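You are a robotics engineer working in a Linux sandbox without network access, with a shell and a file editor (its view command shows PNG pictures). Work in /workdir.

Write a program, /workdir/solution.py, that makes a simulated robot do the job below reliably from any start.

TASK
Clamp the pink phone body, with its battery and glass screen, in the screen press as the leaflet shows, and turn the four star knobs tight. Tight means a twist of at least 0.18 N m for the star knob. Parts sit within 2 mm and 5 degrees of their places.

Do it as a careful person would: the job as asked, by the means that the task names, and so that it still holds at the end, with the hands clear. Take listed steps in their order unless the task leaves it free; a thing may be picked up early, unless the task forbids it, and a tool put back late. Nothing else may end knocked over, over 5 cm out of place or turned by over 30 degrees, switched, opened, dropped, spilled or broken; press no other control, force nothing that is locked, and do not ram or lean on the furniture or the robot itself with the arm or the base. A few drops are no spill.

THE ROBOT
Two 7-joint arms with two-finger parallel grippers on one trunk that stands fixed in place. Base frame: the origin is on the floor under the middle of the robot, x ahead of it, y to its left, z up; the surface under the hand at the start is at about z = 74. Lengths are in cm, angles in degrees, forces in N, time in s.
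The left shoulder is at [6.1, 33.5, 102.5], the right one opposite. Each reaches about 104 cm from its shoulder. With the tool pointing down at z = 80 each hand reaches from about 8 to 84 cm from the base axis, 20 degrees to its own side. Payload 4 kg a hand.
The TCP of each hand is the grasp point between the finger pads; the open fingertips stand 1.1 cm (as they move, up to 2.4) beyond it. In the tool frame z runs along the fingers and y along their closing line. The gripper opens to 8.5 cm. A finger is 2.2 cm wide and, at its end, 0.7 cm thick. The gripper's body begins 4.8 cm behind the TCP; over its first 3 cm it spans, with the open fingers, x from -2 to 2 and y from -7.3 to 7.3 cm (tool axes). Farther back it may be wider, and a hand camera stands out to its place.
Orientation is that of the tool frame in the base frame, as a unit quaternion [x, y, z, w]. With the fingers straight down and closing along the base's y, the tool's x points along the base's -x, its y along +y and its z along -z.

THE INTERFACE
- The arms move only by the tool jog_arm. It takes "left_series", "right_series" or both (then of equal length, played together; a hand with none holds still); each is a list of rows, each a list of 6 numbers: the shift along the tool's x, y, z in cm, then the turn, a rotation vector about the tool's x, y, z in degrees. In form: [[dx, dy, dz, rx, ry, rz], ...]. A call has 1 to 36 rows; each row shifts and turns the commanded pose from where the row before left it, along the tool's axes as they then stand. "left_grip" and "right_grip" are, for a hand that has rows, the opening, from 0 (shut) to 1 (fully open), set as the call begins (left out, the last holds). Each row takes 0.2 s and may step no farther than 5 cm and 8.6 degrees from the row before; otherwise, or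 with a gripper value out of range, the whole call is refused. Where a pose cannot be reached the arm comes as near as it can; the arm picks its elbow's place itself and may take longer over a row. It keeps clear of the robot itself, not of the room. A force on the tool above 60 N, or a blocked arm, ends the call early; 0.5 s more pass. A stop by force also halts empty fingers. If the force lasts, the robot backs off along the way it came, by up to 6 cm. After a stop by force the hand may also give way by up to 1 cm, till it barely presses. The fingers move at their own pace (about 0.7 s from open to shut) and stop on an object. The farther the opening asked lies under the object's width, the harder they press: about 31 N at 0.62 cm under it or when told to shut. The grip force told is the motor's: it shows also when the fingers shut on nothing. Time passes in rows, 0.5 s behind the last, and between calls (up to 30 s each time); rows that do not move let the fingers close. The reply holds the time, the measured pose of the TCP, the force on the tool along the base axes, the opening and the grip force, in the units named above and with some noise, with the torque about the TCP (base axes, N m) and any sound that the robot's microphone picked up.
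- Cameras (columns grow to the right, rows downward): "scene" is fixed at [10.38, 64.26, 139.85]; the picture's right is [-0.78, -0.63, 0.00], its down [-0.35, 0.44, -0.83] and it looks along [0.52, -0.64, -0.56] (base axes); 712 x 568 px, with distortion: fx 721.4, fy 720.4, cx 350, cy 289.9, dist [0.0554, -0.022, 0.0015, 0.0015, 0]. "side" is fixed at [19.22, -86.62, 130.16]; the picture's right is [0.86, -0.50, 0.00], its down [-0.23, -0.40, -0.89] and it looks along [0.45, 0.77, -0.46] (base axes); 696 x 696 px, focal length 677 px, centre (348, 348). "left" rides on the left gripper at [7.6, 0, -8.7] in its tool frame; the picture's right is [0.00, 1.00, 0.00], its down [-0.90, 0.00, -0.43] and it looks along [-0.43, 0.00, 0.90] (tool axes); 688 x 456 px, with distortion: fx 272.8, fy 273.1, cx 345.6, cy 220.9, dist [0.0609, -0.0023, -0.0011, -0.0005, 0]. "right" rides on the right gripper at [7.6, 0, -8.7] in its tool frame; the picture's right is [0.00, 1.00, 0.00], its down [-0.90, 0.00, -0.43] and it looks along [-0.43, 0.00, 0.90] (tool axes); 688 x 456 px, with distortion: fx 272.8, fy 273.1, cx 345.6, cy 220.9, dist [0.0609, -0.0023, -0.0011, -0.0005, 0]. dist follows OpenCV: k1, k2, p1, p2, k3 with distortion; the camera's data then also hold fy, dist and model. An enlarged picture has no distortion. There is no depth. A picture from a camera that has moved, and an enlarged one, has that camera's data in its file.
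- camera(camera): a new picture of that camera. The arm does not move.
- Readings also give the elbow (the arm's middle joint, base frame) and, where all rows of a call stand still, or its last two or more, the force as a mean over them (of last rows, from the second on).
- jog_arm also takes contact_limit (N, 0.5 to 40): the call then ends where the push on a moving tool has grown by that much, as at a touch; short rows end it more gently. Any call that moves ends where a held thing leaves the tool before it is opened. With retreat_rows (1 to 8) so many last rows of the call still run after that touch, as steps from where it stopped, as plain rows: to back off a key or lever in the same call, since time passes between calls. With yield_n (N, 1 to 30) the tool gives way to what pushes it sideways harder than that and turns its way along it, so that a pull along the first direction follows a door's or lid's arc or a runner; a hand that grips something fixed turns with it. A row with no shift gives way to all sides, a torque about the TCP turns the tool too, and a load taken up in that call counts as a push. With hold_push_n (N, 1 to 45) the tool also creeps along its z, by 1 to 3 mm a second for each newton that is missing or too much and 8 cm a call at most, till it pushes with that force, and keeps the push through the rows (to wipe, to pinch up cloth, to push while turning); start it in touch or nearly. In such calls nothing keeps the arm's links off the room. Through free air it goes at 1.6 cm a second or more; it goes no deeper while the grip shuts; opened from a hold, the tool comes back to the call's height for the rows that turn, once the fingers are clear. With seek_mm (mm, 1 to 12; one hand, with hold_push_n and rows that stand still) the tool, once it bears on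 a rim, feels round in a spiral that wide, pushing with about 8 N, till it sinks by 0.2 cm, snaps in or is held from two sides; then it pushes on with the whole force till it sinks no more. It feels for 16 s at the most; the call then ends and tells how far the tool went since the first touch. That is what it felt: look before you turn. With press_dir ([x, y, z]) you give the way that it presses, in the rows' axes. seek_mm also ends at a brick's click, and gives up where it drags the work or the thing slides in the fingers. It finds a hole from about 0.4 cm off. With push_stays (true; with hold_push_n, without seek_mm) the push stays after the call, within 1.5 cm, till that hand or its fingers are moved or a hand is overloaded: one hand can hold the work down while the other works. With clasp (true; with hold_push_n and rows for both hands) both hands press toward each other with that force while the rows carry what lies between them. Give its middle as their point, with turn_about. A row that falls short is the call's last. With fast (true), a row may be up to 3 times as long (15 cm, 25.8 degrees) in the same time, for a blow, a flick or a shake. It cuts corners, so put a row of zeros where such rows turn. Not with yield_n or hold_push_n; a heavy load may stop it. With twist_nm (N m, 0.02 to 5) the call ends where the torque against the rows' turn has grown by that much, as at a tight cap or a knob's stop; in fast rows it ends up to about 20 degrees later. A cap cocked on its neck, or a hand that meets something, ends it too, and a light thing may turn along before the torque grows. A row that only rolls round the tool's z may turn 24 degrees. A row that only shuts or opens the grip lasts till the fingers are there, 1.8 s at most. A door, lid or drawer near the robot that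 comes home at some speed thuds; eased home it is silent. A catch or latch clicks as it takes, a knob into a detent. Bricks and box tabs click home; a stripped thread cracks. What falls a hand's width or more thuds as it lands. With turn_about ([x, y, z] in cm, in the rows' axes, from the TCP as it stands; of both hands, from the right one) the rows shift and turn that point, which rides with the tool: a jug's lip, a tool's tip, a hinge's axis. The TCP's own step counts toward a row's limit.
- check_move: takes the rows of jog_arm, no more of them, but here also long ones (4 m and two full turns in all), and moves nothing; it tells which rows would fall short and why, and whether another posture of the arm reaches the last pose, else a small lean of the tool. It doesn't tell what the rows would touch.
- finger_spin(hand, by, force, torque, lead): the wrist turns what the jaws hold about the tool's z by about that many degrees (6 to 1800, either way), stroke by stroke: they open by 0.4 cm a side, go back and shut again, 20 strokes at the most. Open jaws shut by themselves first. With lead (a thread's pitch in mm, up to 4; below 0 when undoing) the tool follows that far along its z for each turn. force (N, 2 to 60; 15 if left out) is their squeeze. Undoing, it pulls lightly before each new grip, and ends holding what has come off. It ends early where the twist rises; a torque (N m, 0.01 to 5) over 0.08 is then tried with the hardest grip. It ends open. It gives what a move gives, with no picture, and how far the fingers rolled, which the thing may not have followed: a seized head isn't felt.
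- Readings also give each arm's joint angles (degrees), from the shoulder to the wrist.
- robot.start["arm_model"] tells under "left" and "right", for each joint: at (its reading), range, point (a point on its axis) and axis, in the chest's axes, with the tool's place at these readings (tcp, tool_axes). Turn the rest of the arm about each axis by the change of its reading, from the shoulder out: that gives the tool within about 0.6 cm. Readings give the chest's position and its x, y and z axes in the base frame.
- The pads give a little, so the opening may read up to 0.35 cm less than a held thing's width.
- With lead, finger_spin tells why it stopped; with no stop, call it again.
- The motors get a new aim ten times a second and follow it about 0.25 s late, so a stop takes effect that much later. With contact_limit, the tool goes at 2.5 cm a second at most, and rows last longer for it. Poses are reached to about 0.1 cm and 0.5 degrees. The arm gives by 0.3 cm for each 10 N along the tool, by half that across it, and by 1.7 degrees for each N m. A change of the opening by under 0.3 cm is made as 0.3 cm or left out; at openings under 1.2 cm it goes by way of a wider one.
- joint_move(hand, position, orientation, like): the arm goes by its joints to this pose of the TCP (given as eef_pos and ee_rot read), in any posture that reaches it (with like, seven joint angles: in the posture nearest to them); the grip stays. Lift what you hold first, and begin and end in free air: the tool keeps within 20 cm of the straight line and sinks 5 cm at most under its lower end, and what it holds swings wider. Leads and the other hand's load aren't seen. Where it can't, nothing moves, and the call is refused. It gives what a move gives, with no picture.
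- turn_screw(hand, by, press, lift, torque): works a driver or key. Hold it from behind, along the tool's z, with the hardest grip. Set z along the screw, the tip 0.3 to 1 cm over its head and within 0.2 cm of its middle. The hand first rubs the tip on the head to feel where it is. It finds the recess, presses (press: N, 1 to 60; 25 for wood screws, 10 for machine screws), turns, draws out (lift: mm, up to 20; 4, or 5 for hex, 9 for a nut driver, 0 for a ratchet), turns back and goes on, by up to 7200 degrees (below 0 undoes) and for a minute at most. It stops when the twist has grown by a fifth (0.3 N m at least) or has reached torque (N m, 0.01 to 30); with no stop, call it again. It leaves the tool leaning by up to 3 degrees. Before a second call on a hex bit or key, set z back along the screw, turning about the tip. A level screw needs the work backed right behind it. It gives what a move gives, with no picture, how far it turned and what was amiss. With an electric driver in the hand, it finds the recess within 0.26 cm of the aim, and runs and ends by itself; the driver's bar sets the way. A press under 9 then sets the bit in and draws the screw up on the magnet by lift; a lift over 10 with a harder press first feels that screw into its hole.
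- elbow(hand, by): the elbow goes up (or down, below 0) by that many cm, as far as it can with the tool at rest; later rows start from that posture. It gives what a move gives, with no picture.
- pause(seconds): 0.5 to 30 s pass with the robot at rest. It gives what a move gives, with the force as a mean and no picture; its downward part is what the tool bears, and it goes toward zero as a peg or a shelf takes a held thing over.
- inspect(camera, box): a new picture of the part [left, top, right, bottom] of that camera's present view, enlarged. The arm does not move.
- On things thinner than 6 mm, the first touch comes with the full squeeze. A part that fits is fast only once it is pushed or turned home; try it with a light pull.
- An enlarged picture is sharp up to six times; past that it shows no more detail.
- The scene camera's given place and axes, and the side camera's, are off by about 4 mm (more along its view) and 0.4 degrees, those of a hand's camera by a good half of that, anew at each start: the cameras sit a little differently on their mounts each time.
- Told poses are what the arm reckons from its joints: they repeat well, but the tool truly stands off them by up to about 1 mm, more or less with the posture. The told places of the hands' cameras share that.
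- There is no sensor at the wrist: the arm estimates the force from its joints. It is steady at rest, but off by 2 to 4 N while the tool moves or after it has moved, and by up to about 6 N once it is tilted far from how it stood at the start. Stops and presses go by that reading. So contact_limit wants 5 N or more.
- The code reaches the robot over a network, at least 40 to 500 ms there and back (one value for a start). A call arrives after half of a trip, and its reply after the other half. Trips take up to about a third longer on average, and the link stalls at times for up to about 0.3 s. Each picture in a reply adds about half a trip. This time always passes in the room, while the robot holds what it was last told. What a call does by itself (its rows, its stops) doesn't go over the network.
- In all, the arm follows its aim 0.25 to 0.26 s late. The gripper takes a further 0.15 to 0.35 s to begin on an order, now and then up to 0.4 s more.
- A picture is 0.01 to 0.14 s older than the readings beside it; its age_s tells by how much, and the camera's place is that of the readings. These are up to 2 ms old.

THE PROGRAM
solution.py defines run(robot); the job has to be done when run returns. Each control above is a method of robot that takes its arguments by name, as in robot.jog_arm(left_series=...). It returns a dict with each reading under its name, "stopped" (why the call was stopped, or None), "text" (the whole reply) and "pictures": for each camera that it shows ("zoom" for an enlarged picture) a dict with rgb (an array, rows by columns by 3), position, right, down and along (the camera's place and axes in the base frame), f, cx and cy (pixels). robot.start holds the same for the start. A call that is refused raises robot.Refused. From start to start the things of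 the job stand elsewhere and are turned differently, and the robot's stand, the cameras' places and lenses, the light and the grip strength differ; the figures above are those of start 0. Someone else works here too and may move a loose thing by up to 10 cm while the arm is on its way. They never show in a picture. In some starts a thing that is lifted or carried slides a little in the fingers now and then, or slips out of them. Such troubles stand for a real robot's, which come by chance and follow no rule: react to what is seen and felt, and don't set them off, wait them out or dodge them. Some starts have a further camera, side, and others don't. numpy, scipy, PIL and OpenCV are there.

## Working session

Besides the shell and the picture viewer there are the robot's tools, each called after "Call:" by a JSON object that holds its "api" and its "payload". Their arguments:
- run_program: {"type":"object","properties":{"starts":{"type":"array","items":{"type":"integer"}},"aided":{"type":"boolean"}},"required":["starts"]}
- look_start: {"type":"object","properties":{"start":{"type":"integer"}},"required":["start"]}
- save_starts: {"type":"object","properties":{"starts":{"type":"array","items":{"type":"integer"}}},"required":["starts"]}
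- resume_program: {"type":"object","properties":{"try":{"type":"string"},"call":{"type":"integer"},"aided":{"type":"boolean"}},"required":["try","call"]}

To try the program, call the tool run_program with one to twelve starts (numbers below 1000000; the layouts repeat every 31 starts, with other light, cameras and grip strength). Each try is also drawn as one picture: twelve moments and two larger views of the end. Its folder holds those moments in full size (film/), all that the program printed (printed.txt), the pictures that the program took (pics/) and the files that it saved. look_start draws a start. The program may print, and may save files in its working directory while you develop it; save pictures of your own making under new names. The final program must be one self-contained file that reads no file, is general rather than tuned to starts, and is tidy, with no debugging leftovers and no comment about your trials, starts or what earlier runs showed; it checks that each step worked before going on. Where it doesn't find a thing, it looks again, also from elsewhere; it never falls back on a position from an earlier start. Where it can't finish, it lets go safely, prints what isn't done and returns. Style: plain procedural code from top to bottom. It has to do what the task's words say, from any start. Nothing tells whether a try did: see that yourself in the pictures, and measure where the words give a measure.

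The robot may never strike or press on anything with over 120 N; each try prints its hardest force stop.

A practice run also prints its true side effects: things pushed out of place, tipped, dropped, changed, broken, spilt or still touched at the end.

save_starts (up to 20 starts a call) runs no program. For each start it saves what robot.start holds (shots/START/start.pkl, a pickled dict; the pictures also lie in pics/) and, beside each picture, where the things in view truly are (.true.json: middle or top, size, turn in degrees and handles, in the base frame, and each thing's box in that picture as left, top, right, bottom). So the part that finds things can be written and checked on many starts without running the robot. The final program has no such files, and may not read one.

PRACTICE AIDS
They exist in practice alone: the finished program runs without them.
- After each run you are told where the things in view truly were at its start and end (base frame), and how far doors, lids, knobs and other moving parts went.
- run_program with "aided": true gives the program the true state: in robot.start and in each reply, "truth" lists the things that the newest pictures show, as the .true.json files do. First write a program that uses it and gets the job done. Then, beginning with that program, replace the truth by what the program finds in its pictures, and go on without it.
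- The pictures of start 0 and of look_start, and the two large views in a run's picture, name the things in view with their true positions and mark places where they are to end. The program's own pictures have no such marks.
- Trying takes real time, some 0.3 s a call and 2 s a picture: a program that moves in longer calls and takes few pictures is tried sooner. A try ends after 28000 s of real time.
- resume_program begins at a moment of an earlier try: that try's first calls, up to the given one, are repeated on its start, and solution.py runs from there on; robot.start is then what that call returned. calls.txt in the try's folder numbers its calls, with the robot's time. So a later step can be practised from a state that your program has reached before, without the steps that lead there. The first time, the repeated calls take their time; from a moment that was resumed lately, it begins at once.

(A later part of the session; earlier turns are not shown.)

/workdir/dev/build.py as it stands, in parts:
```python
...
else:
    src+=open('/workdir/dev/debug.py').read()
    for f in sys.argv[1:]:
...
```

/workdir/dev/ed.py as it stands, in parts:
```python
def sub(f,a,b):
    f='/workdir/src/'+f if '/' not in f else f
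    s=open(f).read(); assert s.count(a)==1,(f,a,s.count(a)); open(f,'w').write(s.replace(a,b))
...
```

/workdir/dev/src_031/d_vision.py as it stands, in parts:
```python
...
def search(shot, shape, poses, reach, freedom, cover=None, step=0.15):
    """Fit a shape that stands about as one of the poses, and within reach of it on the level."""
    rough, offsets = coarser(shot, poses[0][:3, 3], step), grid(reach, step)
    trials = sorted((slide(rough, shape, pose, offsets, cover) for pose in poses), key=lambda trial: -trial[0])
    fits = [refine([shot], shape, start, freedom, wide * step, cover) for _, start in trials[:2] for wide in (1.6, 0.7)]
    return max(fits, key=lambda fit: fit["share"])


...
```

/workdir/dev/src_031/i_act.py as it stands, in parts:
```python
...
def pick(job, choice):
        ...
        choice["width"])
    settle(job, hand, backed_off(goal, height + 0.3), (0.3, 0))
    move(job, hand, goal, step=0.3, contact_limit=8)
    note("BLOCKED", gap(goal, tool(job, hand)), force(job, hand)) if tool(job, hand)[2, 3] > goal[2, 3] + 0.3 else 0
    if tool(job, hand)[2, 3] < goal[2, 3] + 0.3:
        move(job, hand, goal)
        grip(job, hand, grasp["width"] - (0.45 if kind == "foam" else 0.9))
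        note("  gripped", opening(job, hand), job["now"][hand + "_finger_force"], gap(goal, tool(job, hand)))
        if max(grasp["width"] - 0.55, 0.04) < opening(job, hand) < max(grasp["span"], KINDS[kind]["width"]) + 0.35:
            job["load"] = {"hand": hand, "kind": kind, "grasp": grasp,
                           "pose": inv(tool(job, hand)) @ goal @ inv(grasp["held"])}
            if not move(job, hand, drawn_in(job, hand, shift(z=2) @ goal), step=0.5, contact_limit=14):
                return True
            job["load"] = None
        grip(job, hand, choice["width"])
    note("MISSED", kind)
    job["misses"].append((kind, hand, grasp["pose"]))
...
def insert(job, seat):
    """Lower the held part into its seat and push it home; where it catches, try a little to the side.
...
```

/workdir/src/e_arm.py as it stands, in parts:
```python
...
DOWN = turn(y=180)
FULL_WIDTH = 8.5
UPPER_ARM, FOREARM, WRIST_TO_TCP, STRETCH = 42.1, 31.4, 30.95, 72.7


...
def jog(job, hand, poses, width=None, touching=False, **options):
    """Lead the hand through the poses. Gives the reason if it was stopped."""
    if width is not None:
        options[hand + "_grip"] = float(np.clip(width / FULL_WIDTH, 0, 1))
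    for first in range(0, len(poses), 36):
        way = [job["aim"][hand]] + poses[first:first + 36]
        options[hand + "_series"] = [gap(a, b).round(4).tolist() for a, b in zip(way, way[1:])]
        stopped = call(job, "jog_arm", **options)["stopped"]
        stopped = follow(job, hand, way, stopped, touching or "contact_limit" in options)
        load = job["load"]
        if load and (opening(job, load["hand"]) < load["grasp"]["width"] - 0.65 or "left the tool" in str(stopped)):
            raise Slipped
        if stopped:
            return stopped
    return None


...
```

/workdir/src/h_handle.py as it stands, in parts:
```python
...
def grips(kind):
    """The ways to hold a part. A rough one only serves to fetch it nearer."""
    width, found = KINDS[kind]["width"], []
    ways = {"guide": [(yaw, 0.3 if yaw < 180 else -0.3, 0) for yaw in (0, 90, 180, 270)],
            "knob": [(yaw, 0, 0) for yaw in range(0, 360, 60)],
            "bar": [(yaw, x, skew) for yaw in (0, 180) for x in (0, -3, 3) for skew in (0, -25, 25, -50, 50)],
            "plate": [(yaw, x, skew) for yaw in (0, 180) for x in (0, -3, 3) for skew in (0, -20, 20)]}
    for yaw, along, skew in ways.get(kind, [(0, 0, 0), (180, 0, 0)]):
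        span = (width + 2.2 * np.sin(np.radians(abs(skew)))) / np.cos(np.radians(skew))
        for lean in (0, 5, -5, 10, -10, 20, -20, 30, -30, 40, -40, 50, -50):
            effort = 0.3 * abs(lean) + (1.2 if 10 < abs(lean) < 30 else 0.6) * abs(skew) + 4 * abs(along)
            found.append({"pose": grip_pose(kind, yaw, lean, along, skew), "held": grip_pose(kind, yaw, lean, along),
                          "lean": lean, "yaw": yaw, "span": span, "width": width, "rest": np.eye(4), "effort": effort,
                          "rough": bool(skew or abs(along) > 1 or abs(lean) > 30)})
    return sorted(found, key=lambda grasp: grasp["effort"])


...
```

```bash
cd /workdir; dev/lg 033_start67 118 192 | cut -c1-170; echo; grep -E "  press |PLAN" runs/033_start65/log.txt | cut -c1-90 | awk 'NR%2==0' | tail -42
```

```text
[118] sight guide [40.98 5.79 73.99] [0.06 -0.04 0 0 0 0.07] 0.94 0.88 19.62 1.0
[124] gripped 2.61 26.4 [0.01 0.02 0.02 0 0.16 0.22]
[126] held guide [0.01 -0.1 -0.02 -0.35 0.67 -0.64] 0.92 0.79 1.0 2.61
[128] held guide [0 0.01 0.01 0.08 -0.04 -0.29] 0.93 0.87 1.0 2.61
[129] press [-0.05 -0.01 0 0.18 0.06 0.03] 0.81 0.76 118.48
[133] hover [0.05 -0.03 1.06 -0.05 0.03 -0.03] [0.2 -0.9 2.2]
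[134] entered [0.01 -0.02 0.73 -0.16 -0.09 -0.14] 0.9 [-1.6 0.4 6.1]
[135] held guide [0 -0.01 0 -0.08 0.02 0.13] 0.95 0.91 1.0 2.61
[135] RETRY guide [0 0.]
[138] held guide [0 -0.01 0 -0.06 0 -0.12] 0.95 0.91 1.0 2.61
[139] press [-0.07 0 0 0.14 0.16 0.04] 0.82 0.76 118.23
[143] hover [0.03 0.01 1.06 -0.15 -0.06 -0.03] [0.3 0.5 2.9]
[144] entered [0.03 -0.04 0.74 -0.26 -0.18 -0.15] 0.9 [-1.4 0.7 6.6]
[145] held guide [0 0 0 -0.03 0.01 0.12] 0.94 0.91 1.0 2.61
[145] RETRY guide [0 0.]
[148] held guide [0 0 0 -0.01 0 -0.13] 0.94 0.88 1.0 2.61
[149] press [-0.05 -0.03 0 0.22 0.1 0.04] 0.82 0.77 118.24
[153] hover [0.02 -0.01 1.08 -0.26 0 -0.04] [0.9 -0.9 2.7]
[154] entered [0.04 0.02 0.83 -0.15 0.11 -0.04] 0.9 [-1.1 0.5 8.7]
[155] held guide [0 0 0 -0.05 0 0.11] 0.94 0.92 1.0 2.61
[155] RETRY guide [0 0.]
[158] held guide [0 0 0 0.01 0.01 -0.14] 0.95 0.89 1.0 2.61
[159] press [-0.03 -0.01 0 0.16 0.16 0.02] 0.82 0.78 118.1
[163] hover [-0.02 0.01 1.1 -0.01 -0.17 -0.06] [0.3 0.1 2.4]
[164] entered [0.03 0.03 0.84 -0.01 -0.17 -0.06] 0.9 [-1.8 1.2 8.5]
[165] held guide [0 0 0 -0.02 0.01 0.03] 0.93 0.88 1.0 2.61
[165] RETRY guide [0 0.]
[168] held guide [0 0.02 0.01 0.13 -0.06 -0.28] 0.91 0.85 1.0 2.61
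[169] press [-0.03 -0.01 0 0.25 0.09 0.03] 0.82 0.77 117.89
[173] hover [0.05 0.01 1.07 0 -0.16 0.02] [-0.1 -0.4 2.2]
[174] entered [0.07 0.05 0.83 0.11 -0.16 0.14] 0.9 [-1.4 0.7 8.4]
[175] held guide [0 -0.01 0 -0.06 0.02 0.17] 0.94 0.91 1.0 2.61
[175] RETRY guide [0 0.]
[178] held guide [0 -0.01 0 -0.01 0.03 -0.03] 0.94 0.89 1.0 2.61
[179] press [-0.04 -0.02 0 0.33 0.01 0.03] 0.81 0.76 118.14
[183] hover [0.02 0.01 1.12 -0.03 -0.02 -0.19] [-0.2 -0.3 1.9]
[184] entered [-0.01 -0.02 0.35 -0.03 -0.02 -0.19] 0.9 [-0.3 0.6 1.3]
[185] held guide [0 0.01 0 -0.01 0.01 0.03] 0.94 0.88 1.0 2.61
[186] <jog_arm> stopped in row 9 force
[186] pushed 12 [-0.02 0.02 -0.04 -0.05 -0.01 -0.16] [0.2 0.6 1.1]
[187] held guide [0 0 0 0.02 -0.02 -0.05] 0.94 0.89 1.0 2.61
[190] press [-0.03 0.01 0 0.17 0.15 -0.01] 0.83 0.81 143.93
[191] PLACED guide [0.02 0.03 -0.02 -0.01 0.17 0.41] 0.87 0.64 1.0
[191] PLAN guide right [0 0.3 -3.33 0 0 -90.] 4.0 [73.68 -18.62 73.99] 0 ['seat']

[77 100s]   press [-0.   -0.03  0.    0.27  0.17 -0.  ] 0.88 0.84 91.63
[90 113s] PLAN guide right [  -0.3    -0.     -3.33   -0.     -0.   -180.  ] 4.0 [ 66.83 -
[114 144s]   press [ 0.01  0.01  0.    0.1  -0.04 -0.13] 0.82 0.77 90.79
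[128 171s]   press [-0.02  0.    0.    0.13  0.01  0.05] 0.81 0.74 119.71
[140 183s] PLAN guide right [-0.55  0.   -3.48  0.   10.    0.  ] 4.0 [78.87 -9.02 73.96] 
[170 235s]   press [ 0.   -0.04 -0.    0.14 -0.   -0.04] 0.74 0.7 123.53
[182 248s] PLAN body left [  -0.     -0.     -2.03   -0.     -0.   -180.  ] 7.2 [59.07 28.
[206 280s]   press [ 0.   -0.04  0.   -0.21  0.09 -0.02] 0.6 0.49 184.19
[220 299s]   press [-0.02  0.03  0.    0.   -0.02  0.09] 0.79 0.47 37.61
[244 333s]   press [-0.02  0.05  0.    0.03  0.08 -0.01] 0.74 0.53 59.82
[258 352s]   press [-0.01 -0.04  0.   -0.16  0.06  0.01] 0.8 0.78 102.74
[270 364s] PLAN foam left [  -0.     -0.     -2.12   -0.     -0.   -180.  ] 7.1 [75.14 15.
[294 395s]   press [-0.   -0.02  0.   -0.2   0.15 -0.03] 0.76 0.72 143.05
[309 419s]   press [-0.   -0.    0.   -0.01 -0.13 -0.02] 0.7 0.54 99.43
[321 430s] PLAN bar right [  -0.     -0.     -2.69   -0.     -0.   -180.  ] 3.2 [ 71.55 -2
[345 461s]   press [-0.02  0.03  0.   -0.01  0.07 -0.02] 0.74 0.73 159.76
[360 486s]   press [ 0.01 -0.04 -0.    0.07 -0.14  0.01] 0.83 0.77 95.36
[373 500s] PLAN knob right [  -0.     -0.     -2.97   -0.     -0.   -180.  ] 4.2 [ 57.47 -
[399 549s]   press [0.03 0.02 0.   0.14 0.09 0.05] 0.67 0.63 99.82
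[413 574s]   press [0.02 0.02 0.   0.04 0.09 0.05] 0.83 0.61 106.24
[426 595s] PLAN knob right [  -0.     -0.     -2.97   -0.     -0.   -120.  ] 4.2 [ 74.73 -
[451 641s]   press [ 0.03  0.11  0.   -0.07  0.01 -0.07] 0.74 0.59 97.7
[468 669s] PLAN knob left [ -0.    -0.    -2.97  -0.     0.   -60.  ] 4.2 [ 57.69 -13.97  
[494 718s]   press [-0.25  0.13 -0.    0.05 -0.2   0.87] 0.76 0.61 97.91
[521 799s]   press [-0.09  0.24  0.    0.22 -0.08  0.75] 0.62 0.52 81.78
[568 939s]   press [-0.06  0.15  0.    0.24 -0.19  0.83] 0.82 0.67 78.71
[605 1046s]   press [-0.14  0.37  0.   -0.13 -0.31  0.69] 0.66 0.39 83.57
[636 1128s]   press [-0.04  0.12  0.    0.25 -0.22  1.13] 0.74 0.52 78.33
[674 1191s]   press [-0.12  0.38  0.   -0.06 -0.3   0.69] 0.64 0.41 82.35
[722 1250s]   press [-0.06  0.15  0.    0.23 -0.18  0.82] 0.83 0.69 78.43
[769 1302s]   press [-0.14  0.36  0.   -0.06 -0.29  0.67] 0.65 0.41 82.19
[816 1354s]   press [-0.06  0.1   0.    0.18 -0.26  1.02] 0.67 0.46 79.19
[863 1407s]   press [-0.13  0.4   0.   -0.12 -0.3   0.74] 0.64 0.39 82.41
[910 1459s]   press [-0.04  0.16  0.    0.2  -0.15  0.82] 0.83 0.74 79.07
```

```bash
cd /workdir; for r in runs/02[1-9]*/ runs/03*/; do [ -f $r/log.txt ] && echo -n "$(basename $r) " && grep -h ROUND $r/log.txt | sed 's/.*ROUND//; s/\.//g; s/  */ /g' | cut -d']' -f1 | tr '\n' ' ' && echo; done | grep '\[' | awk '{printf "%s | ", $0; if(NR%2==0) print ""}'; echo; dev/lg 033_start53 225 356 | grep -v "  press\| press \| held " | cut -c1-140
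```

```text
021_start0  [41 43 38 36  [17 17 21 23  [4 4 3 3  | 021_start10  [44 43 44 40  [24 18 34 21  [4 3 2 5  | 
021_start12  [36 35 36 35  [11 9 14 13  | 021_start13  [41 43 42 41  [24 18 21 22  [ 9 11 11 11  | 
021_start14  [40 43 36 43  [12 9 18 15  [4 3 2 1  | 021_start16  [44 38 36 39  [25 17 16 15  [2 4 5 3  | 
021_start17  [44 34 35 36  [18 11 13 14  [1 3 1 1  | 021_start18  [37 37 36 44  [ 6 15 5 14  [ 8 5 10 0  [4 1 4 0  [1 1 1 0  [ 1 1 1 -0  [1 1 1 0  [1 1 1 1  | 
021_start3  [44 43 45 44  [25 22 27 23  [ 4 11 7 10  | 021_start5  [41 43 44 41  [21 23 31 17  [7 4 2 8  | 
021_start6  [43 41 44 44  [22 25 30 24  [12 8 3 8  | 023_start1  [46 45 45 45  [45 45 45 45  [54 1 1 1  [-0 0 1 1  | 
023_start11  [39 39 45 39  [18 20 39 21  [4 2 2 2  | 023_start18  [37 39 38 40  [21 19 23 19  [2 4 2 3  | 
023_start19  [43 41 42 39  [17 18 19 22  | 023_start2  [42 38 39 36  [15 18 20 20  [2 3 1 3  | 
023_start20  [45 43 43 40  [29 23 21 24  [2 4 5 4  | 023_start21  [43 45 45 43  [18 22 44 31  [1 1 8 4  | 
023_start4  [44 45 45 42  [16 32 44 25  [11 2 55 11  [3 1 4 2  | 023_start7  [44 43 44 41  [32 23 23 23  [4 4 4 4  | 
023_start8  [46 45 43 44  [19 21 22 36  [9 9 8 2  | 023_start9  [42 43 44 41  [19 23 19 24  | 
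033_start25  [43 42 40 44  [20 21 22 29  [ 7 12 10 2  | 033_start53  [45 45 45 45  [46 45 45 45  [81 2 2 2  [0 1 2 1  | 
033_start54  [44 41 43 44  [17 19 19 29  [6 6 5 1  | 033_start55  [44 42 42 37  [15 14 17 19  | 
033_start57  [37 38 37 40  [18 15 17 16  [1 3 3 2  | 033_start62  [43 42 42 36  [15 17 18 21  | 
033_start63  [45 36 37 40  [18 15 24 11  [5 1 1 1  | 033_start64  [42 39 40 38  [19 23 24 24  [8 7 9 8  | 
033_start65  [37 36 37 36  [21 18 23 22  [2 4 1 2  | 033_start66  [44 45 45 43  [18 19 32 20  [ 7 5 15 6  | 
033_start67  [38 40 38 42  [20 15 21 22  [3 3 3 1  | 033_start68  [44 43 44 44  [33 23 38 32  [2 9 2 4  | 

[227] PLACED battery [0.01 0.06 -0.08 0.06 -0.03 0.15] 0.91 0.91 0.6
[227] PLAN glass left [0.03 0 -1.98 0 0 -180.] 7.2 [71.28 41.45 74.93] 0 ['seat']
[229] sight glass [71.31 41.23 74.94] [-0.05 -0.22 0 0 0.01 -0.12] 0.83 0.73 44.95 0.97
[235] gripped 5.8 33.3 [0.02 0.02 -0.02 0.09 0.13 0.03]
[244] hover [0 -0.03 1.67 -0.25 0.12 0.02] [0.5 2.1 1.2]
[245] entered [-0.01 0.04 1. -0.08 0.12 0.02] 1.5 [-1.8 1.9 0.8]
[247] <jog_arm> stopped in row 10 force
[247] pushed 5 [0.03 0.07 -0.02 0.01 0.18 0.13] [-1.4 0.7 1.2]
[252] PLACED glass [0.05 0.09 -0.06 0.15 0.11 0.15] 0.91 0.75 0.83
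[252] PLAN foam left [0 0 -2.12 0 0 -180.] 7.1 [74.29 32.78 74.94] 0 ['seat']
[254] sight foam [74.31 32.75 74.95] [0.01 -0.03 0.01 0 0.01 -0.04] 0.95 0.94 35.97 1.0
[261] gripped 5.32 1.6 [-0.01 -0.02 -0.02 -0.25 0.07 -0.2]
[270] hover [-0.05 -0.01 1.44 -0.28 0.08 -0.3] [-0.4 1.1 1.5]
[271] entered [-0.05 0.02 0.71 -0.28 0.08 -0.3] 1.2 [-0.1 0.8 1.4]
[277] PLACED foam [-0.05 0.01 0.03 0.11 -1.06 -0.07] 0.92 0.85 1.0
[277] PLAN plate left [0 0 -2.2 0 0 0.] 7.2 [49.45 -20.84 73.94] 0 ['seat']
[279] sight plate [49.43 -20.82 73.95] [0.04 0.01 0 0 0.02 -0.01] 0.9 0.8 37.05 1.0
[285] gripped 5.8 28.6 [-0.02 0.01 -0.03 -0.05 -0.1 -0.05]
[294] hover [0.02 -0.02 0.78 -0.1 -0.06 -0.15] [0.7 0.2 -0.1]
[295] entered [0.04 0.01 0.15 -0.1 -0.06 -0.15] 0.6 [0.8 1. 0.5]
[298] pushed 6 [-0.02 -0.05 -0.09 -0.33 -0.1 -0.16] [0.8 0.9 2.9]
[303] PLACED plate [0.01 0.01 -0.07 -0.04 -0.12 -0.11] 0.9 0.9 1.0
[303] PLAN bar left [0 0 -2.69 0 0 0.] 3.2 [49.59 5.36 73.95] 0 ['seat']
[305] sight bar [49.59 5.36 73.95] [-0.01 0 0.01 0 0 -0.05] 0.89 0.69 33.97 1.0
[311] gripped 1.79 28.3 [0 0.07 0.02 0.05 0.1 -0.05]
[320] hover [-0.01 0.01 1.84 -0.21 0.02 -0.02] [0.7 0.7 0.3]
[321] entered [0 0 1.23 -0.21 0.02 -0.02] 1.7 [-0.9 0.7 -0.5]
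[323] <jog_arm> stopped in row 12 force
[323] pushed 7 [-0.03 -0.01 -0.03 -0.1 0.07 -0.] [-0.7 1.5 1.8]
[328] PLACED bar [-0.06 0.01 0.02 -0.01 0.65 0.02] 0.89 0.64 1.0
[328] PLAN bar left [0 0 -2.69 0 0 0.] 3.2 [65.91 -7.17 73.95] 0 ['seat']
[330] sight bar [65.88 -7.17 73.96] [0.01 0.03 0.01 0 -0.02 0.05] 0.89 0.73 35.37 1.0
[336] gripped 1.79 25.4 [0.02 0.01 -0.03 -0.01 0.16 0.13]
[345] hover [-0.06 0.06 1.87 -0.19 -0.27 0.09] [-1.5 0.2 -0.6]
[346] entered [-0.02 0.05 1.2 -0.19 -0.27 0.09] 1.7 [-0.4 0.4 1.4]
[349] pushed 7 [-0.1 0.04 -0.06 -0.09 -0.09 0.11] [-0.4 1.6 3.2]
[354] PLACED bar [-0.07 0.06 0.02 -0.04 0.62 0.05] 0.91 0.57 1.0
[354] PLAN knob right [0 0 -2.97 0 0 -180.] 4.2 [68.26 -16.43 73.95] 0 ['seat']
```

```bash
cd /workdir; cat runs/033*/log.txt | grep "<" | sed 's/^\[[0-9]* [0-9]*s\]//; s/[0-9.]\+/N/g' | cut -c1-160 | sort | uniq -c | sort -rn | head -20; echo; grep "<" runs/033_start53/log.txt | cut -c1-150;  echo; grep "<" runs/023_start1/log.txt | cut -c1-150
```

```text
     97     <jog_arm> stopped in row N (left hand): the force on the tool changed by as much as was asked; the commanded pose now lies on the row's line, as far along a
     31     <jog_arm> stopped in row N (right hand): the force on the tool changed by as much as was asked; the commanded pose now lies on the row's line, as far along 
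      6     <jog_arm> stopped in row N (left hand): the held thing left the tool; the commanded pose is now the measured one

[81 141s]    <jog_arm> stopped in row 9 (left hand): the force on the tool changed by as much as was asked; the commanded pose now lies on the row's l
[134 236s]    <jog_arm> stopped in row 9 (left hand): the force on the tool changed by as much as was asked; the commanded pose now lies on the row's 
[159 279s]    <jog_arm> stopped in row 9 (left hand): the force on the tool changed by as much as was asked; the commanded pose now lies on the row's 
[184 322s]    <jog_arm> stopped in row 15 (left hand): the force on the tool changed by as much as was asked; the commanded pose now lies on the row's
[207 358s]    <jog_arm> stopped in row 8 (left hand): the force on the tool changed by as much as was asked; the commanded pose now lies on the row's 
[215 372s]    <jog_arm> stopped in row 14 (left hand): the force on the tool changed by as much as was asked; the commanded pose now lies on the row's
[219 380s]    <jog_arm> stopped in row 14 (left hand): the force on the tool changed by as much as was asked; the commanded pose now lies on the row's
[223 388s]    <jog_arm> stopped in row 14 (left hand): the force on the tool changed by as much as was asked; the commanded pose now lies on the row's
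[247 427s]    <jog_arm> stopped in row 10 (left hand): the force on the tool changed by as much as was asked; the commanded pose now lies on the row's
[260 448s]    <jog_arm> stopped in row 3 (left hand): the held thing left the tool; the commanded pose is now the measured one
[323 546s]    <jog_arm> stopped in row 12 (left hand): the force on the tool changed by as much as was asked; the commanded pose now lies on the row's

[84 99s]    <jog_arm> stopped in row 9 (right hand): the force on the tool changed by as much as was asked; the commanded pose now lies on the row's l
[109 128s]    <jog_arm> stopped in row 9 (right hand): the force on the tool changed by as much as was asked; the commanded pose now lies on the row's
[162 205s]    <jog_arm> stopped in row 9 (right hand): the force on the tool changed by as much as was asked; the commanded pose now lies on the row's
[188 239s]    <jog_arm> stopped in row 15 (left hand): the force on the tool changed by as much as was asked; the commanded pose now lies on the row's
[204 259s]    <jog_arm> stopped in row 10 (left hand): the held thing left the tool; the commanded pose is now the measured one
[255 341s]    <jog_arm> stopped in row 5 (left hand): the held thing left the tool; the commanded pose is now the measured one
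[280 382s]    <jog_arm> stopped in row 7 (left hand): the held thing left the tool; the commanded pose is now the measured one
[314 439s]    <jog_arm> stopped in row 7 (left hand): the force on the tool changed by as much as was asked; the commanded pose now lies on the row's 
[348 484s]    <jog_arm> stopped in row 9 (left hand): the held thing left the tool; the commanded pose is now the measured one
[398 555s]    <jog_arm> stopped in row 10 (left hand): the force on the tool changed by as much as was asked; the commanded pose now lies on the row's
[448 616s]    <jog_arm> stopped in row 4 (right hand): the force on the tool changed by as much as was asked; the commanded pose now lies on the row's
```

```bash
cd /workdir; for r in 023_start1 033_start53 033_start54 033_start55 033_start57 033_start62 033_start63; do echo $r; dev/lg $r 0 2000 | grep -E "PLACED (body|battery|glass|foam|plate|bar)|pushed (5|6|7|10|14) |tamped" | cut -c1-90 | sed 's/^\[[0-9]*\] //' | tr '\n' ';' ; echo; done
```

```text
023_start1
pushed 6 [0.06 0.01 0.05 0.58 -0.04 -0.09] [0.5 0 0.8];PLACED body [0.03 0.08 0.01 0.61 -0.12 -0.13] 0.83 0.56 0.92;PLACED battery [0.01 0.05 0.29 0.02 -0.17 0.1] 0.91 0.91 0.63;tamped 15 -0.05;tamped 15 -0.07;tamped 15 -0.03;PLACED battery [0.04 0.06 -0.09 0.1 0.06 0.11] 0.91 0.91 0.58;pushed 5 [0 0 0.01 0 -0.04 0.09] [0.5 2.1 0.9];PLACED glass [-0.03 0.01 -0.05 -0.08 0.04 0.08] 0.89 0.76 0.78;PLACED foam [0.03 0.04 -0.01 0.28 0.7 0.14] 0.91 0.87 1.0;pushed 6 [0.01 0.07 -0.04 -0.03 0.22 -0.13] [0.1 2.8 0.];PLACED plate [0 0.07 -0.12 0.01 0.11 -0.13] 0.88 0.81 1.0;pushed 7 [0.05 0.04 -0.02 0.06 0.03 -0.06] [1.2 1.9 0.4];PLACED bar [0.02 0.06 0 -0.34 0.1 -0.03] 0.92 0.58 1.0;pushed 7 [-0.06 -0.03 0 -0.05 0.24 -0.09] [2.2 3.5 2.2];PLACED bar [0.03 -0.02 0.01 -0.02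 1.13 -0.04] 0.9 0.58 1.0;
033_start53
pushed 6 [0.02 0.04 0.02 0.46 -0.12 -0.19] [-0.4 2.5 1.6];PLACED body [0.01 -0.05 0.01 0.51 0.02 -0.28] 0.82 0.53 0.94;PLACED battery [-0.05 0.02 0.27 -0.07 -0.38 0.24] 0.91 0.91 0.63;tamped 15 -0.02;tamped 15 -0.02;tamped 15 -0.03;PLACED battery [0.01 0.06 -0.08 0.06 -0.03 0.15] 0.91 0.91 0.6;pushed 5 [0.03 0.07 -0.02 0.01 0.18 0.13] [-1.4 0.7 1.2];PLACED glass [0.05 0.09 -0.06 0.15 0.11 0.15] 0.91 0.75 0.83;PLACED foam [-0.05 0.01 0.03 0.11 -1.06 -0.07] 0.92 0.85 1.0;pushed 6 [-0.02 -0.05 -0.09 -0.33 -0.1 -0.16] [0.8 0.9 2.9];PLACED plate [0.01 0.01 -0.07 -0.04 -0.12 -0.11] 0.9 0.9 1.0;pushed 7 [-0.03 -0.01 -0.03 -0.1 0.07 -0.] [-0.7 1.5 1.8];PLACED bar [-0.06 0.01 0.02 -0.01 0.65 0.02] 0.89 0.64 1.0;pushed 7 [-0.1 0.04 -0.06 -0.09 -0.09 0.11] [-0.4 1.6 3.2];PLACED bar [-0.07 0.06 0.02 -0.04 0.62 0.05] 0.91 0.57 1.0;
033_start54
pushed 6 [-0.04 0.04 0.03 0.16 -0.1 0.19] [-1.3 -1.3 0.2];PLACED body [-0.02 -0.01 0.03 0.66 -0.16 0.09] 0.78 0.58 0.92;PLACED battery [0 0.02 0.29 0.61 -0.16 0.27] 0.92 0.92 0.59;tamped 15 0.07;tamped 15 -0.02;tamped 15 -0.01;PLACED battery [0 0.06 -0.07 0.2 0.01 0.08] 0.92 0.92 0.52;pushed 5 [0 -0.03 0.02 0.03 -0.3 0.03] [-1.5 -0.2 1.4];PLACED glass [0.02 -0.01 -0.07 -0.06 -0.02 0.03] 0.89 0.81 0.79;PLACED foam [0.03 0 -0.03 0.43 0.3 0.09] 0.93 0.88 1.0;pushed 6 [-0.01 0.01 -0.04 0 -0.19 -0.29] [0.5 -0.9 2.5];PLACED plate [0.03 -0.04 -0.09 -0.27 0.44 -0.07] 0.86 0.76 1.0;pushed 7 [-0.09 0.03 -0.04 -0.06 0.2 0.08] [-0.8 -2.6 0.9];PLACED bar [-0.07 0.04 0.08 -0.13 0.5 0.17] 0.9 0.66 1.0;pushed 7 [-0.02 0.01 -0.1 -0.13 -0.17 -0.22] [0.4 -0.4 2.7];PLACED bar [-0.07 0.07 0.23 -0.05 0.73 -0.23] 0.91 0.5 1.0;
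033_start55
pushed 6 [0.02 0.05 0.05 0.15 0.04 0.05] [1.4 -1. -0.7];PLACED body [-0.08 0.06 0.03 0.51 -0.19 0.02] 0.82 0.56 0.93;PLACED battery [0.03 -0.03 0.25 -0.07 -0.39 0.32] 0.89 0.9 0.6;tamped 15 -0.04;tamped 15 -0.01;tamped 15 -0.02;PLACED battery [0.02 0.01 -0.09 0.07 0.11 0.17] 0.89 0.9 0.58;pushed 5 [-0.01 -0.08 0.02 -0.14 -0.07 -0.13] [1.2 0.1 -0.2];PLACED glass [-0.06 -0.01 -0.04 -0.07 0.11 -0.06] 0.88 0.67 0.83;PLACED foam [0.04 0.05 0.03 -0.27 0.98 -0.24] 0.91 0.82 1.0;pushed 6 [0.01 -0.02 -0.04 0.01 0.17 0.07] [0.5 -0.7 1.];PLACED plate [-0.03 -0.02 -0.11 0.2 0.9 -0.03] 0.96 0.92 1.0;pushed 7 [-0.04 -0.06 -0.04 -0.13 0.05 -0.21] [-1. -0.9 2.7];PLACED bar [-0.07 -0.05 0.07 -0.28 0.62 -0.31] 0.94 0.68 1.0;pushed 7 [-0.05 0.05 -0.07 0.05 0.1 0.04] [0.4 0 2.6];PLACED bar [-0.07 0.07 0.04 -0.11 0.31 0.13] 0.92 0.62 1.0;
033_start57
pushed 6 [0.07 0.02 0.06 0.2 -0.21 -0.22] [0.1 2.1 0.9];PLACED body [-0.04 0 0.02 0.44 -0.18 -0.13] 0.8 0.53 0.92;PLACED battery [-0.01 -0.01 0.28 -0.05 -0.17 0.2] 0.91 0.91 0.63;tamped 15 -0.01;tamped 15 -0.02;tamped 15 -0.04;PLACED battery [0.03 0.06 -0.08 0.04 0.08 0.17] 0.91 0.91 0.59;pushed 5 [0 0.01 0.04 -0.04 -0.07 -0.45] [0.6 0.6 2.6];PLACED glass [0.02 0.02 -0.08 -0.07 -0.01 0.] 0.88 0.71 0.78;PLACED foam [-0.06 -0.01 -0.03 -0.23 0.02 -0.19] 0.94 0.87 1.0;pushed 6 [0.04 -0.05 -0.06 0.01 0.09 -0.14] [2.2 2.3 0.1];PLACED plate [0.01 -0.05 -0.08 0.05 -0.53 -0.06] 0.87 0.8 0.95;pushed 7 [-0.05 0.01 -0.01 -0.07 0.02 -0.01] [1. -0.7 1.6];PLACED bar [0.09 0.04 0.06 -0.1 1.05 -0.02] 0.9 0.51 1.0;pushed 7 [-0.01 0.05 -0.08 0.05 -0.3 -0.17] [1. -2.1 2.5];PLACED bar [-0.09 0.05 0.07 -0.03 -0.59 -0.13] 0.92 0.56 1.0;
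033_start62
pushed 6 [0.05 0.04 0.05 0.05 -0.12 0.01] [0.1 0.9 -0.3];PLACED body [-0.03 0 0.02 0.49 -0.09 -0.05] 0.79 0.49 0.92;PLACED battery [-0.03 0.05 0.27 0.12 -0.05 0.06] 0.9 0.9 0.63;tamped 15 -0.05;tamped 15 -0.03;tamped 15 -0.06;PLACED battery [0.02 0.06 -0.09 0.06 -0.01 0.14] 0.9 0.9 0.56;pushed 5 [-0.03 -0.1 0.01 0.06 -0.13 0.17] [-0.2 0.7 1.9];PLACED glass [-0.04 -0.07 -0.04 -0.27 0.22 0.23] 0.9 0.75 0.8;PLACED foam [0 -0.02 -0.01 -0.05 0.82 0.34] 0.91 0.82 1.0;pushed 6 [0.04 0.03 -0.1 -0.15 0.01 -0.07] [0.5 0.9 0.5];PLACED plate [0.04 0.04 -0.11 0.07 0.86 -0.06] 0.94 0.92 1.0;pushed 7 [0.03 0.04 -0.05 0.17 0.01 0.01] [1.4 0.1 2.7];PLACED bar [0.06 0.05 0.06 0.02 -0.61 0.01] 0.94 0.67 1.0;pushed 7 [-0.01 0.01 -0.03 -0.07 0.08 -0.31] [0 -0.2 1.4];PLACED bar [-0.04 0 0.07 -0.37 0.45 -0.08] 0.93 0.64 1.0;
033_start63
pushed 6 [0.02 0.04 0 0.2 0.01 -0.02] [0.3 0.7 0.6];PLACED body [0.06 0 0.03 0.43 -0.18 0.02] 0.8 0.49 0.92;PLACED battery [0 0.06 0.26 0.1 -0.24 0.38] 0.89 0.89 0.6;tamped 15 -0.03;tamped 15 -0.02;tamped 15 -0.03;PLACED battery [0.02 0.05 -0.1 0.05 -0.03 0.19] 0.88 0.89 0.58;pushed 5 [0.03 0.05 0 0.13 0 0.2] [-0.2 0.6 2.6];PLACED glass [0.05 0.06 -0.04 -0.12 0.04 0.25] 0.89 0.7 0.77;PLACED foam [-0.07 -0.01 0.04 -0.01 -1.39 0.1] 0.93 0.86 1.0;pushed 6 [-0.02 0.06 -0.08 -0.09 -0.04 0.17] [-1.5 0.3 1.8];PLACED plate [0.02 0.07 -0.11 -0.29 -0.65 0.03] 0.95 0.9 1.0;pushed 7 [-0.02 -0.05 -0.1 -0.14 -0.06 -0.09] [-1.5 0.6 1.7];PLACED bar [-0.06 -0.06 0.01 -0.08 0.5 -0.15] 0.94 0.63 1.0;pushed 7 [-0.03 0.01 -0.03 -0.06 -0.16 -0.22] [-1.1 0.1 2.4];PLACED bar [-0.08 -0.01 0.03 -0.28 0.38 0.39] 0.94 0.58 1.0;
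```

```bash
cd /workdir; for r in runs/023* runs/033*; do echo -n "$(basename $r): "; awk '/PLAN /{k=$4} /left the tool/{printf "LEFT-%s ", k} /gripped/&&k=="foam"{printf "(%s %s) ", $4,$5}' $r/log.txt; echo; done; grep -h -B3 -A1 "MISSED" runs/033*/log.txt | grep -E "gripped|BLOCKED|MISSED" | cut -c1-110
```

```text
023_start1: LEFT-battery LEFT-battery LEFT-battery LEFT-glass (5.28 2.0) 
023_start11: LEFT-foam (5.37 1.5) 
023_start15: LEFT-glass 
023_start18: LEFT-body (5.36 2.6) LEFT-bar 
023_start19: (5.2 14.5) LEFT-foam (5.32 1.8) 
023_start2: LEFT-foam (5.31 2.1) 
023_start20: LEFT-foam (5.33 1.6) 
023_start21: LEFT-body LEFT-glass (5.25 2.2) LEFT-foam (5.28 2.6) LEFT-plate 
023_start4: (5.29 2.6) 
023_start7: LEFT-body LEFT-foam (5.24 2.2) 
023_start8: (5.36 2.4) 
023_start9: (5.27 1.9) 
033_start25: (5.31 2.7) 
033_start53: LEFT-foam (5.32 1.6) 
033_start54: LEFT-battery (5.15 3.5) (5.31 3.0) 
033_start55: LEFT-foam (5.31 2.4) 
033_start57: (5.41 1.9) 
033_start62: (5.24 3.0) 
033_start63: (5.2 2.8) 
033_start64: (5.13 3.1) (5.13 2.6) LEFT-foam (5.32 1.5) 
033_start65: LEFT-foam (5.33 1.3) 
033_start66: LEFT-foam (5.32 1.8) 
033_start67: (5.15 2.1) (5.31 1.6) 
033_start68: (5.28 2.4) 
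[121 184s]   gripped 1.66 0.1 [ 0.03 -0.03 -0.01  0.2   0.16 -0.01]
[122 186s] MISSED guide
[219 338s]   gripped 3.14 0.0 [ 0.06 -0.01 -0.4  -0.35  0.31  0.15]
[220 340s] MISSED battery
[305 472s]   gripped 5.15 3.5 [ 0.09 -0.02 -0.12  0.15  0.21  0.15]
[306 474s] MISSED foam
[95 134s]   gripped 1.68 0.0 [ 0.02 -0.02 -0.   -0.    0.   -0.05]
[96 136s] MISSED guide
[288 384s]   gripped 4.93 0.2 [ 0.01  0.04  0.02 -0.07 -0.02 -0.05]
[289 386s] MISSED plate
[337 464s]   gripped 0.88 1.4 [-0.51  0.1  -0.56  0.13 -0.48  0.22]
[338 467s] MISSED bar
[285 359s]   gripped 5.13 3.1 [ 0.04  0.03 -0.13  0.11 -0.    0.22]
[286 360s] MISSED foam
[307 393s]   gripped 5.13 2.6 [-0.    0.03 -0.12 -0.34  0.12 -0.02]
[308 394s] MISSED foam
[413 546s]   gripped 1.0 0.1 [ 0.    0.02 -0.01  0.11 -0.    0.02]
[414 548s] MISSED bar
[463 627s]   gripped 0.92 0.0 [ 0.63  0.07 -0.47 -0.21  0.82  0.13]
[464 630s] MISSED bar
[314 376s]   gripped 5.15 2.1 [ 0.01 -0.01 -0.11 -0.11  0.12  0.4 ]
[315 378s] MISSED foam
```

```bash
cd /workdir; dev/lg 033_start62 328 358; echo; dev/lg 033_start64 404 484 | grep -v " press \| held "; echo; dev/lg 033_start54 112 140;  dev/lg 033_start54 210 240
```

```text
[328] press [0.04 0.03 0 0.02 0.27 -0.04] 0.67 0.65 158.82
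[329] PLACED bar [0.06 0.05 0.06 0.02 -0.61 0.01] 0.94 0.67 1.0
[329] PLAN bar right [-0.37 0.45 -2.91 33.87 -15.79 126.41] 6.82 [85.58 -37.12 74.02] 0 ['spot']
[331] sight bar [85.51 -37.15 74.03] [-0.04 0.07 0.01 0 0.02 -0.13] 0.8 0.63 46.73 1.0
[337] gripped 0.88 1.4 [-0.51 0.1 -0.56 0.13 -0.48 0.22]
[338] MISSED bar
[339] AGAIN bar
[351] fallen bar [85.65 -37.28 74.08] 1 -74 0.87 0.73 0.66 [0 0 0 -0.7 -0.1 -0.]
[351] PLAN bar right [0.53 -0.25 -2.91 -6.54 -29.52 -24.42] 4.41 [85.65 -37.28 74.01] 0 ['spot']
[353] sight bar [85.58 -37.32 74.02] [0.02 -0.09 0 0 -0.01 -0.14] 0.81 0.6 47.43 1.0

[404] PLACED plate [-0.02 -0.01 -0.17 0.25 1.12 -0.04] 0.88 0.87 1.0
[404] PLAN bar left [0 0 -2.69 0 0 -180.] 3.2 [62.05 -6.04 73.91] 0 ['seat']
[407] sight bar [61.98 -6.08 73.91] [-0.08 -0.05 0.01 0 0.01 -0.18] 0.93 0.8 35.37 1.0
[413] gripped 1.0 0.1 [0 0.02 -0.01 0.11 0 0.02]
[414] MISSED bar
[415] AGAIN bar
[428] fallen bar [60.56 -11.21 73.96] 1 172 0.7 0.75 0.69 [0 0 0 -2.1 0.2 0.]
[428] PLAN bar left [0 0 -2.69 0 0 0.] 3.2 [60.56 -11.21 73.9] 0 ['seat']
[431] sight bar [60.54 -11.22 73.91] [0.01 0.01 0.01 0 -0.01 -0.11] 0.9 0.73 33.97 1.0
[437] gripped 1.81 33.5 [-0.02 0 -0.05 -0.12 -0.11 0.06]
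[446] hover [0 0.05 1.91 -0.16 0.11 0.1] [0.2 0.1 0.7]
[447] entered [0.01 0.06 1.2 -0.16 0.11 0.1] 1.7 [0.4 0.3 0.4]
[449] <jog_arm> stopped in row 12 force
[449] pushed 7 [-0.01 0.05 -0.05 0.02 -0.16 -0.04] [0.2 0.1 1.]
[454] PLACED bar [-0.05 0.05 0.03 -0.22 0.12 0.03] 0.92 0.66 1.0
[454] PLAN bar right [2.46 0.64 -2.82 17.43 37.39 -47.9] 6.82 [94.43 -18.88 73.91] 0 ['spot']
[457] sight bar [94.38 -18.92 73.91] [0.02 0.07 0 0 0 -0.01] 0.92 0.73 28.72 1.0
[463] gripped 0.92 0.0 [0.63 0.07 -0.47 -0.21 0.82 0.13]
[464] MISSED bar
[465] AGAIN bar
[477] fallen bar [94.08 -20.04 73.92] 2 -16 0.79 0.68 0.66 [0 0 0 2. 0 0.]
[477] PLAN bar right [3.53 -0.25 -2.91 -40.27 8.93 150.31] 4.41 [94.08 -20.04 73.9] 0 ['spot']
[479] sight bar [94.05 -20.1 73.91] [-0.02 -0.06 0.01 0 -0.01 -0.01] 0.87 0.68 31.97 1.0

[112] press [0 0 0 -0.01 -0.11 -0.07] 0.82 0.78 151.68
[113] PLACED guide [-0.01 -0.01 -0.01 -0.14 -0.07 -0.7] 0.9 0.84 1.0
[113] PLAN guide left [0 0.3 -3.33 0 0 90.] 4.0 [44.6 9.37 73.94] 0 ['seat']
[115] sight guide [44.57 9.37 73.94] [-0.01 -0.04 0 -0.01 0 0.06] 0.95 0.94 19.62 1.0
[121] gripped 1.66 0.1 [0.03 -0.03 -0.01 0.2 0.16 -0.01]
[122] MISSED guide
[123] AGAIN guide
[135] fallen guide [39.21 3.12 73.99] 0 -66 0.89 0.85 0.85 [0 0 0 0.8 -0.1 -0.2]
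[135] PLAN guide left [-0.3 0 -3.33 0 0 0.] 4.0 [49.27 -16.37 73.94] 0 ['seat']
[137] sight guide [49.34 -16.38 73.94] [0.01 -0.07 0 0 0 0.31] 0.95 0.92 18.27 1.0
[210] PLACED body [-0.02 -0.01 0.03 0.66 -0.16 0.09] 0.78 0.58 0.92
[210] PLAN battery left [-0.03 0 -2.5 -7.85 0 -179.83] 5.4 [43.16 28.56 74.94] 0 ['seat']
[212] sight battery [43.18 28.59 74.95] [0.02 0.03 0.01 0 0.01 -0.03] 0.81 0.69 46.09 0.67
[218] <jog_arm> stopped in row 1 held thing left the tool
[219] gripped 3.14 0.0 [0.06 -0.01 -0.4 -0.35 0.31 0.15]
[220] MISSED battery
[221] AGAIN battery
[233] fallen battery [43.22 28.29 75.01] 0 -10 0.86 0.89 0.78 [0 0 0.1 0.7 -0.5 0.1]
[233] PLAN battery left [-0.03 0 -2.5 -7.85 0 -179.83] 5.4 [43.22 28.29 74.94] 0 ['seat']
[235] sight battery [43.19 28.28 74.94] [-0.02 -0.02 0 0 0 -0.04] 0.83 0.73 46.09 0.67
```

```bash
cd /workdir; cat > dev/st2.py <<'E'
import glob,re,collections,sys
import numpy as np
from scipy.spatial.transform import Rotation as R
st=collections.defaultdict(list)
for f in sorted(glob.glob('runs/02[1-9]*/log.txt')+glob.glob('runs/0[3-9]*/log.txt')):
    cur=None
    for l in open(f):
        m=re.search(r'PLAN (bar|plate) \w+ \[([^\]]*)\] ([\d.]+) \[[^\]]*\] 0 \[.spot',l)
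        if m:
            v=np.array(m[2].split(),float);lean=round(np.degrees(np.arccos(R.from_rotvec(v[3:],degrees=True).as_matrix()[2,2])))
            cur=(m[1],m[3],lean);st[cur].append('ok')
        elif 'PLAN' in l: cur=None
        elif cur and ('MISSED' in l or 'SLIPPED' in l): st[cur][-1]=f[5:-8]+l.split()[2][0];cur=None
for k in sorted(st): print(k,st[k])
E
python dev/st2.py
```

```text
('bar', '2.5', 0) ['ok']
('bar', '3.2', 0) ['ok', 'ok']
('bar', '3.2', 10) ['ok']
('bar', '3.2', 20) ['ok', 'ok']
('bar', '4.41', 0) ['ok']
('bar', '4.41', 30) ['ok', 'ok', 'ok', 'ok', 'ok', 'ok', 'ok', 'ok', 'ok', 'ok', 'ok', 'ok', 'ok', 'ok', 'ok', 'ok']
('bar', '4.41', 40) ['ok', 'ok']
('bar', '6.82', 0) ['027_start33S']
('bar', '6.82', 30) ['021_start0M', '029_start31M', '033_start62M']
('bar', '6.82', 40) ['023_start2M', '027_start33M', '033_start64M']
('plate', '8.37', 0) ['ok']
```

```bash
cd /workdir; dev/lg 033_start65 452 496; grep -h "pulled \[" runs/033*/log.txt | sed 's/.*pulled//; s/  */ /g' | tr '\n' ';'
```

```text
[452] PLACED knob [0.06 -0.09 0.52 -0.11 -0.48 -5.62] 0.95 0.94 1.0
[452] PLAN knob right [-0.39 0.67 -3.05 15.69 27.18 -58.57] 4.2 [87.71 -26.73 73.96] 0 ['spot']
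[454] sight knob [87.65 -26.72 73.96] [0.02 0.05 0 0 0 -0.05] 0.8 0.57 20.39 1.0
[460] gripped 2.81 28.1 [-0.01 -0.04 0.03 -0.04 -0.06 0.16]
[462] held knob [0.03 -0.02 0.03 -0.01 0.06 0.04] 0.88 0.82 1.0 2.81
[464] held knob [0 0 0.02 0.01 -0.01 0.07] 0.89 0.81 1.0 2.81
[468] PLAN knob left [0 0 -2.97 0 0 -60.] 4.2 [57.69 -13.97 73.96] 0 ['seat']
[471] sight knob [57.67 -13.96 73.96] [0.01 0.03 0 0 0 -0.1] 0.9 0.8 22.19 1.0
[477] gripped 2.81 28.6 [-0.01 -0.01 -0.05 -0.02 0.36 0.05]
[479] held knob [0.03 0.03 0.02 -0.17 0.04 0.04] 0.79 0.76 1.0 2.81
[481] held knob [0 0 0 -0.24 0.06 0.04] 0.85 0.76 1.0 2.81
[482] press [-0.03 0 0 -0.07 -0.17 -0.03] 0.68 0.64 86.72
[486] hover [-0.01 0.04 0.95 -0.07 0.05 0.26] [-0.3 -1.1 1.3]
[490] pulled [-0.19 0.01 0.4] 0.0 [4.6 0.1 -4.8]
[494] press [-0.25 0.13 0 0.05 -0.2 0.87] 0.76 0.61 97.91
[495] PLACED knob [0.04 -0.01 0.52 -0.57 -0.14 -7.2] 0.85 0.68 1.0
 [-0.08 -0.02 0.46] 0.01 [ 0.6 6. -5.8]; [-0.11 0.01 0.54] 0.01 [ 3.6 3.7 -10.2]; [ 0.04 -0.06 0.45] 0.0 [ 2.1 -3.1 -5. ]; [-0.12 -0.02 0.58] 0.0 [ 5.9 3.5 -9. ]; [ 0.01 -0.03 0.44] 0.0 [-0.7 2.2 -6.7]; [ 0. -0.02 0.46] 0.0 [ 2.4 -0.5 -6.9]; [ 0.01 -0.03 0.45] 0.0 [ 1.9 0.5 -6.8]; [0.06 0. 0.44] 0.0 [ -2.2 1.6 -12.1]; [-0.04 -0.07 0.43] 0.0 [-4.6 -1.3 -7.6]; [-0.01 -0. 0.5 ] 0.01 [ 0.3 -3.6 -4.7]; [0.05 0.02 0.44] 0.0 [ 0.3 -0.9 -10. ]; [-0.02 -0.08 0.48] 0.0 [ -3.1 3.7 -10. ]; [0.03 0.1 0.49] 0.01 [ 5.1 -0.9 -5.3]; [-0.05 -0.02 0.45] 0.0 [ 1.1 2.4 -5.1]; [-0.01 -0.03 0.51] 0.0 [ 1.7 -0.2 -6.4]; [0.01 0.07 0.49] 0.0 [ 5.7 -4. -6.6]; [-0.03 0.02 0.39] 0.0 [ 4.6 -2.4 -6.2]; [-0.05 -0.03 0.45] 0.0 [ 3.3 1.1 -4.9]; [ 0.04 -0.02 0.43] 0.0 [ 2.3 -0.6 -8.3]; [-0.05 0. 0.51] 0.01 [ 2. -0.2 -7.1]; [-0. -0.03 0.46] 0.0 [ 2.2 -0.5 -5.9]; [-0.01 -0.05 0.43] 0.0 [ 4.9 -0.1 -9.6]; [-0.05 -0.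 0.46] 0.0 [ 3.8 1.2 -9.6]; [0.09 0. 0.42] 0.0 [ 0.9 2.6 -8.9]; [0.03 0.02 0.43] 0.0 [ 1. 2.6 -7.2]; [ 0.01 -0.01 0.45] 0.0 [ 1.2 2.3 -7.5]; [0.02 0. 0.46] 0.0 [ 3.5 1.5 -4.5]; [0.02 0.04 0.55] 0.01 [-1.4 0.6 -7.2]; [ 0.03 -0. 0.4 ] 0.0 [ 2.6 0.3 -5.3]; [0.08 0. 0.44] 0.0 [ 3.3 -4.1 -4.9]; [ 0.01 -0.03 0.48] 0.0 [ 2.7 -1.6 -7.3]; [0.02 0.06 0.45] 0.01 [ 2.4 -0.4 -7.3]; [ 0.05 -0. 0.45] 0.0 [ 1.5 3.9 -9.9]; [ 0.03 -0.03 0.47] 0.0 [ 0.5 0.6 -6.8]; [ 0.03 -0.05 0.43] 0.01 [ 4. 0.1 -6.6]; [-0.19 0.01 0.4 ] 0.0 [ 4.6 0.1 -4.8]; [0.02 0.02 0.4 ] 0.0 [ -1.4 2.1 -13.6]; [-0.05 0.02 0.41] 0.0 [-2. 4.2 -5.8]; [ 0.03 -0.01 0.47] 0.0 [ 4. -0.9 -3.3]; [0.03 0.01 0.52] 0.0 [ 0.5 -0.9 -10.9]; [ 0.06 -0.03 0.44] 0.0 [ 4.1 0.4 -6.4]; [-0.04 -0.04 0.47] 0.0 [-1.5 0.2 -7.3]; [-0.01 -0.04 0.44] 0.0 [ 1.9 -1.5 -8. ]; [ 0.04 -0.03 0.5 ] 0.0 [ 0.1 -1.3 -10. ]; [0.05 0.06 0.4 ] 0.0 [-3. -3.5 -8.1]; [-0.03 0.02 0.48] 0.0 [ 2.2 -0.3 -6.1]; [-0.05 0.07 0.46] 0.0 [-0.3 2.4 -9.5]; [-0.02 0.03 0.44] 0.01 [ 2.6 0.8 -11.8];
```

```bash
cd /workdir; cat > /tmp/e.py <<'E'
import sys; sys.path.insert(0,'/workdir/dev')
from ed import *
sub('h_handle.py','''            effort = 0.3 * abs(lean) + (1.2 if 10 < abs(lean) < 30 else 0.6) * abs(skew) + 4 * abs(along)
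''','''            effort = 0.3 * abs(lean) + (30 if 10 < abs(lean) < 30 else 15) * (skew / 25) ** 2 + 4 * abs(along)
''')
sub('e_arm.py','''FULL_WIDTH = 8.5
''','''FULL_WIDTH = 8.5
EMPTY = 0.65  # jaws that have shut so far past a part's width do not hold it
''')
sub('e_arm.py','''load["grasp"]["width"] - 0.65 or''','''load["grasp"]["width"] - EMPTY or''')
sub('i_act.py','''max(grasp["width"] - 0.55, 0.04)''','''max(grasp["width"] - EMPTY, 0.04)''')
E
python /tmp/e.py; python dev/build.py; awk 'length>120 && !/note\(|mark\(|show\(/ {print FILENAME": "FNR}' src/*.py
```

```text
(no output)
```

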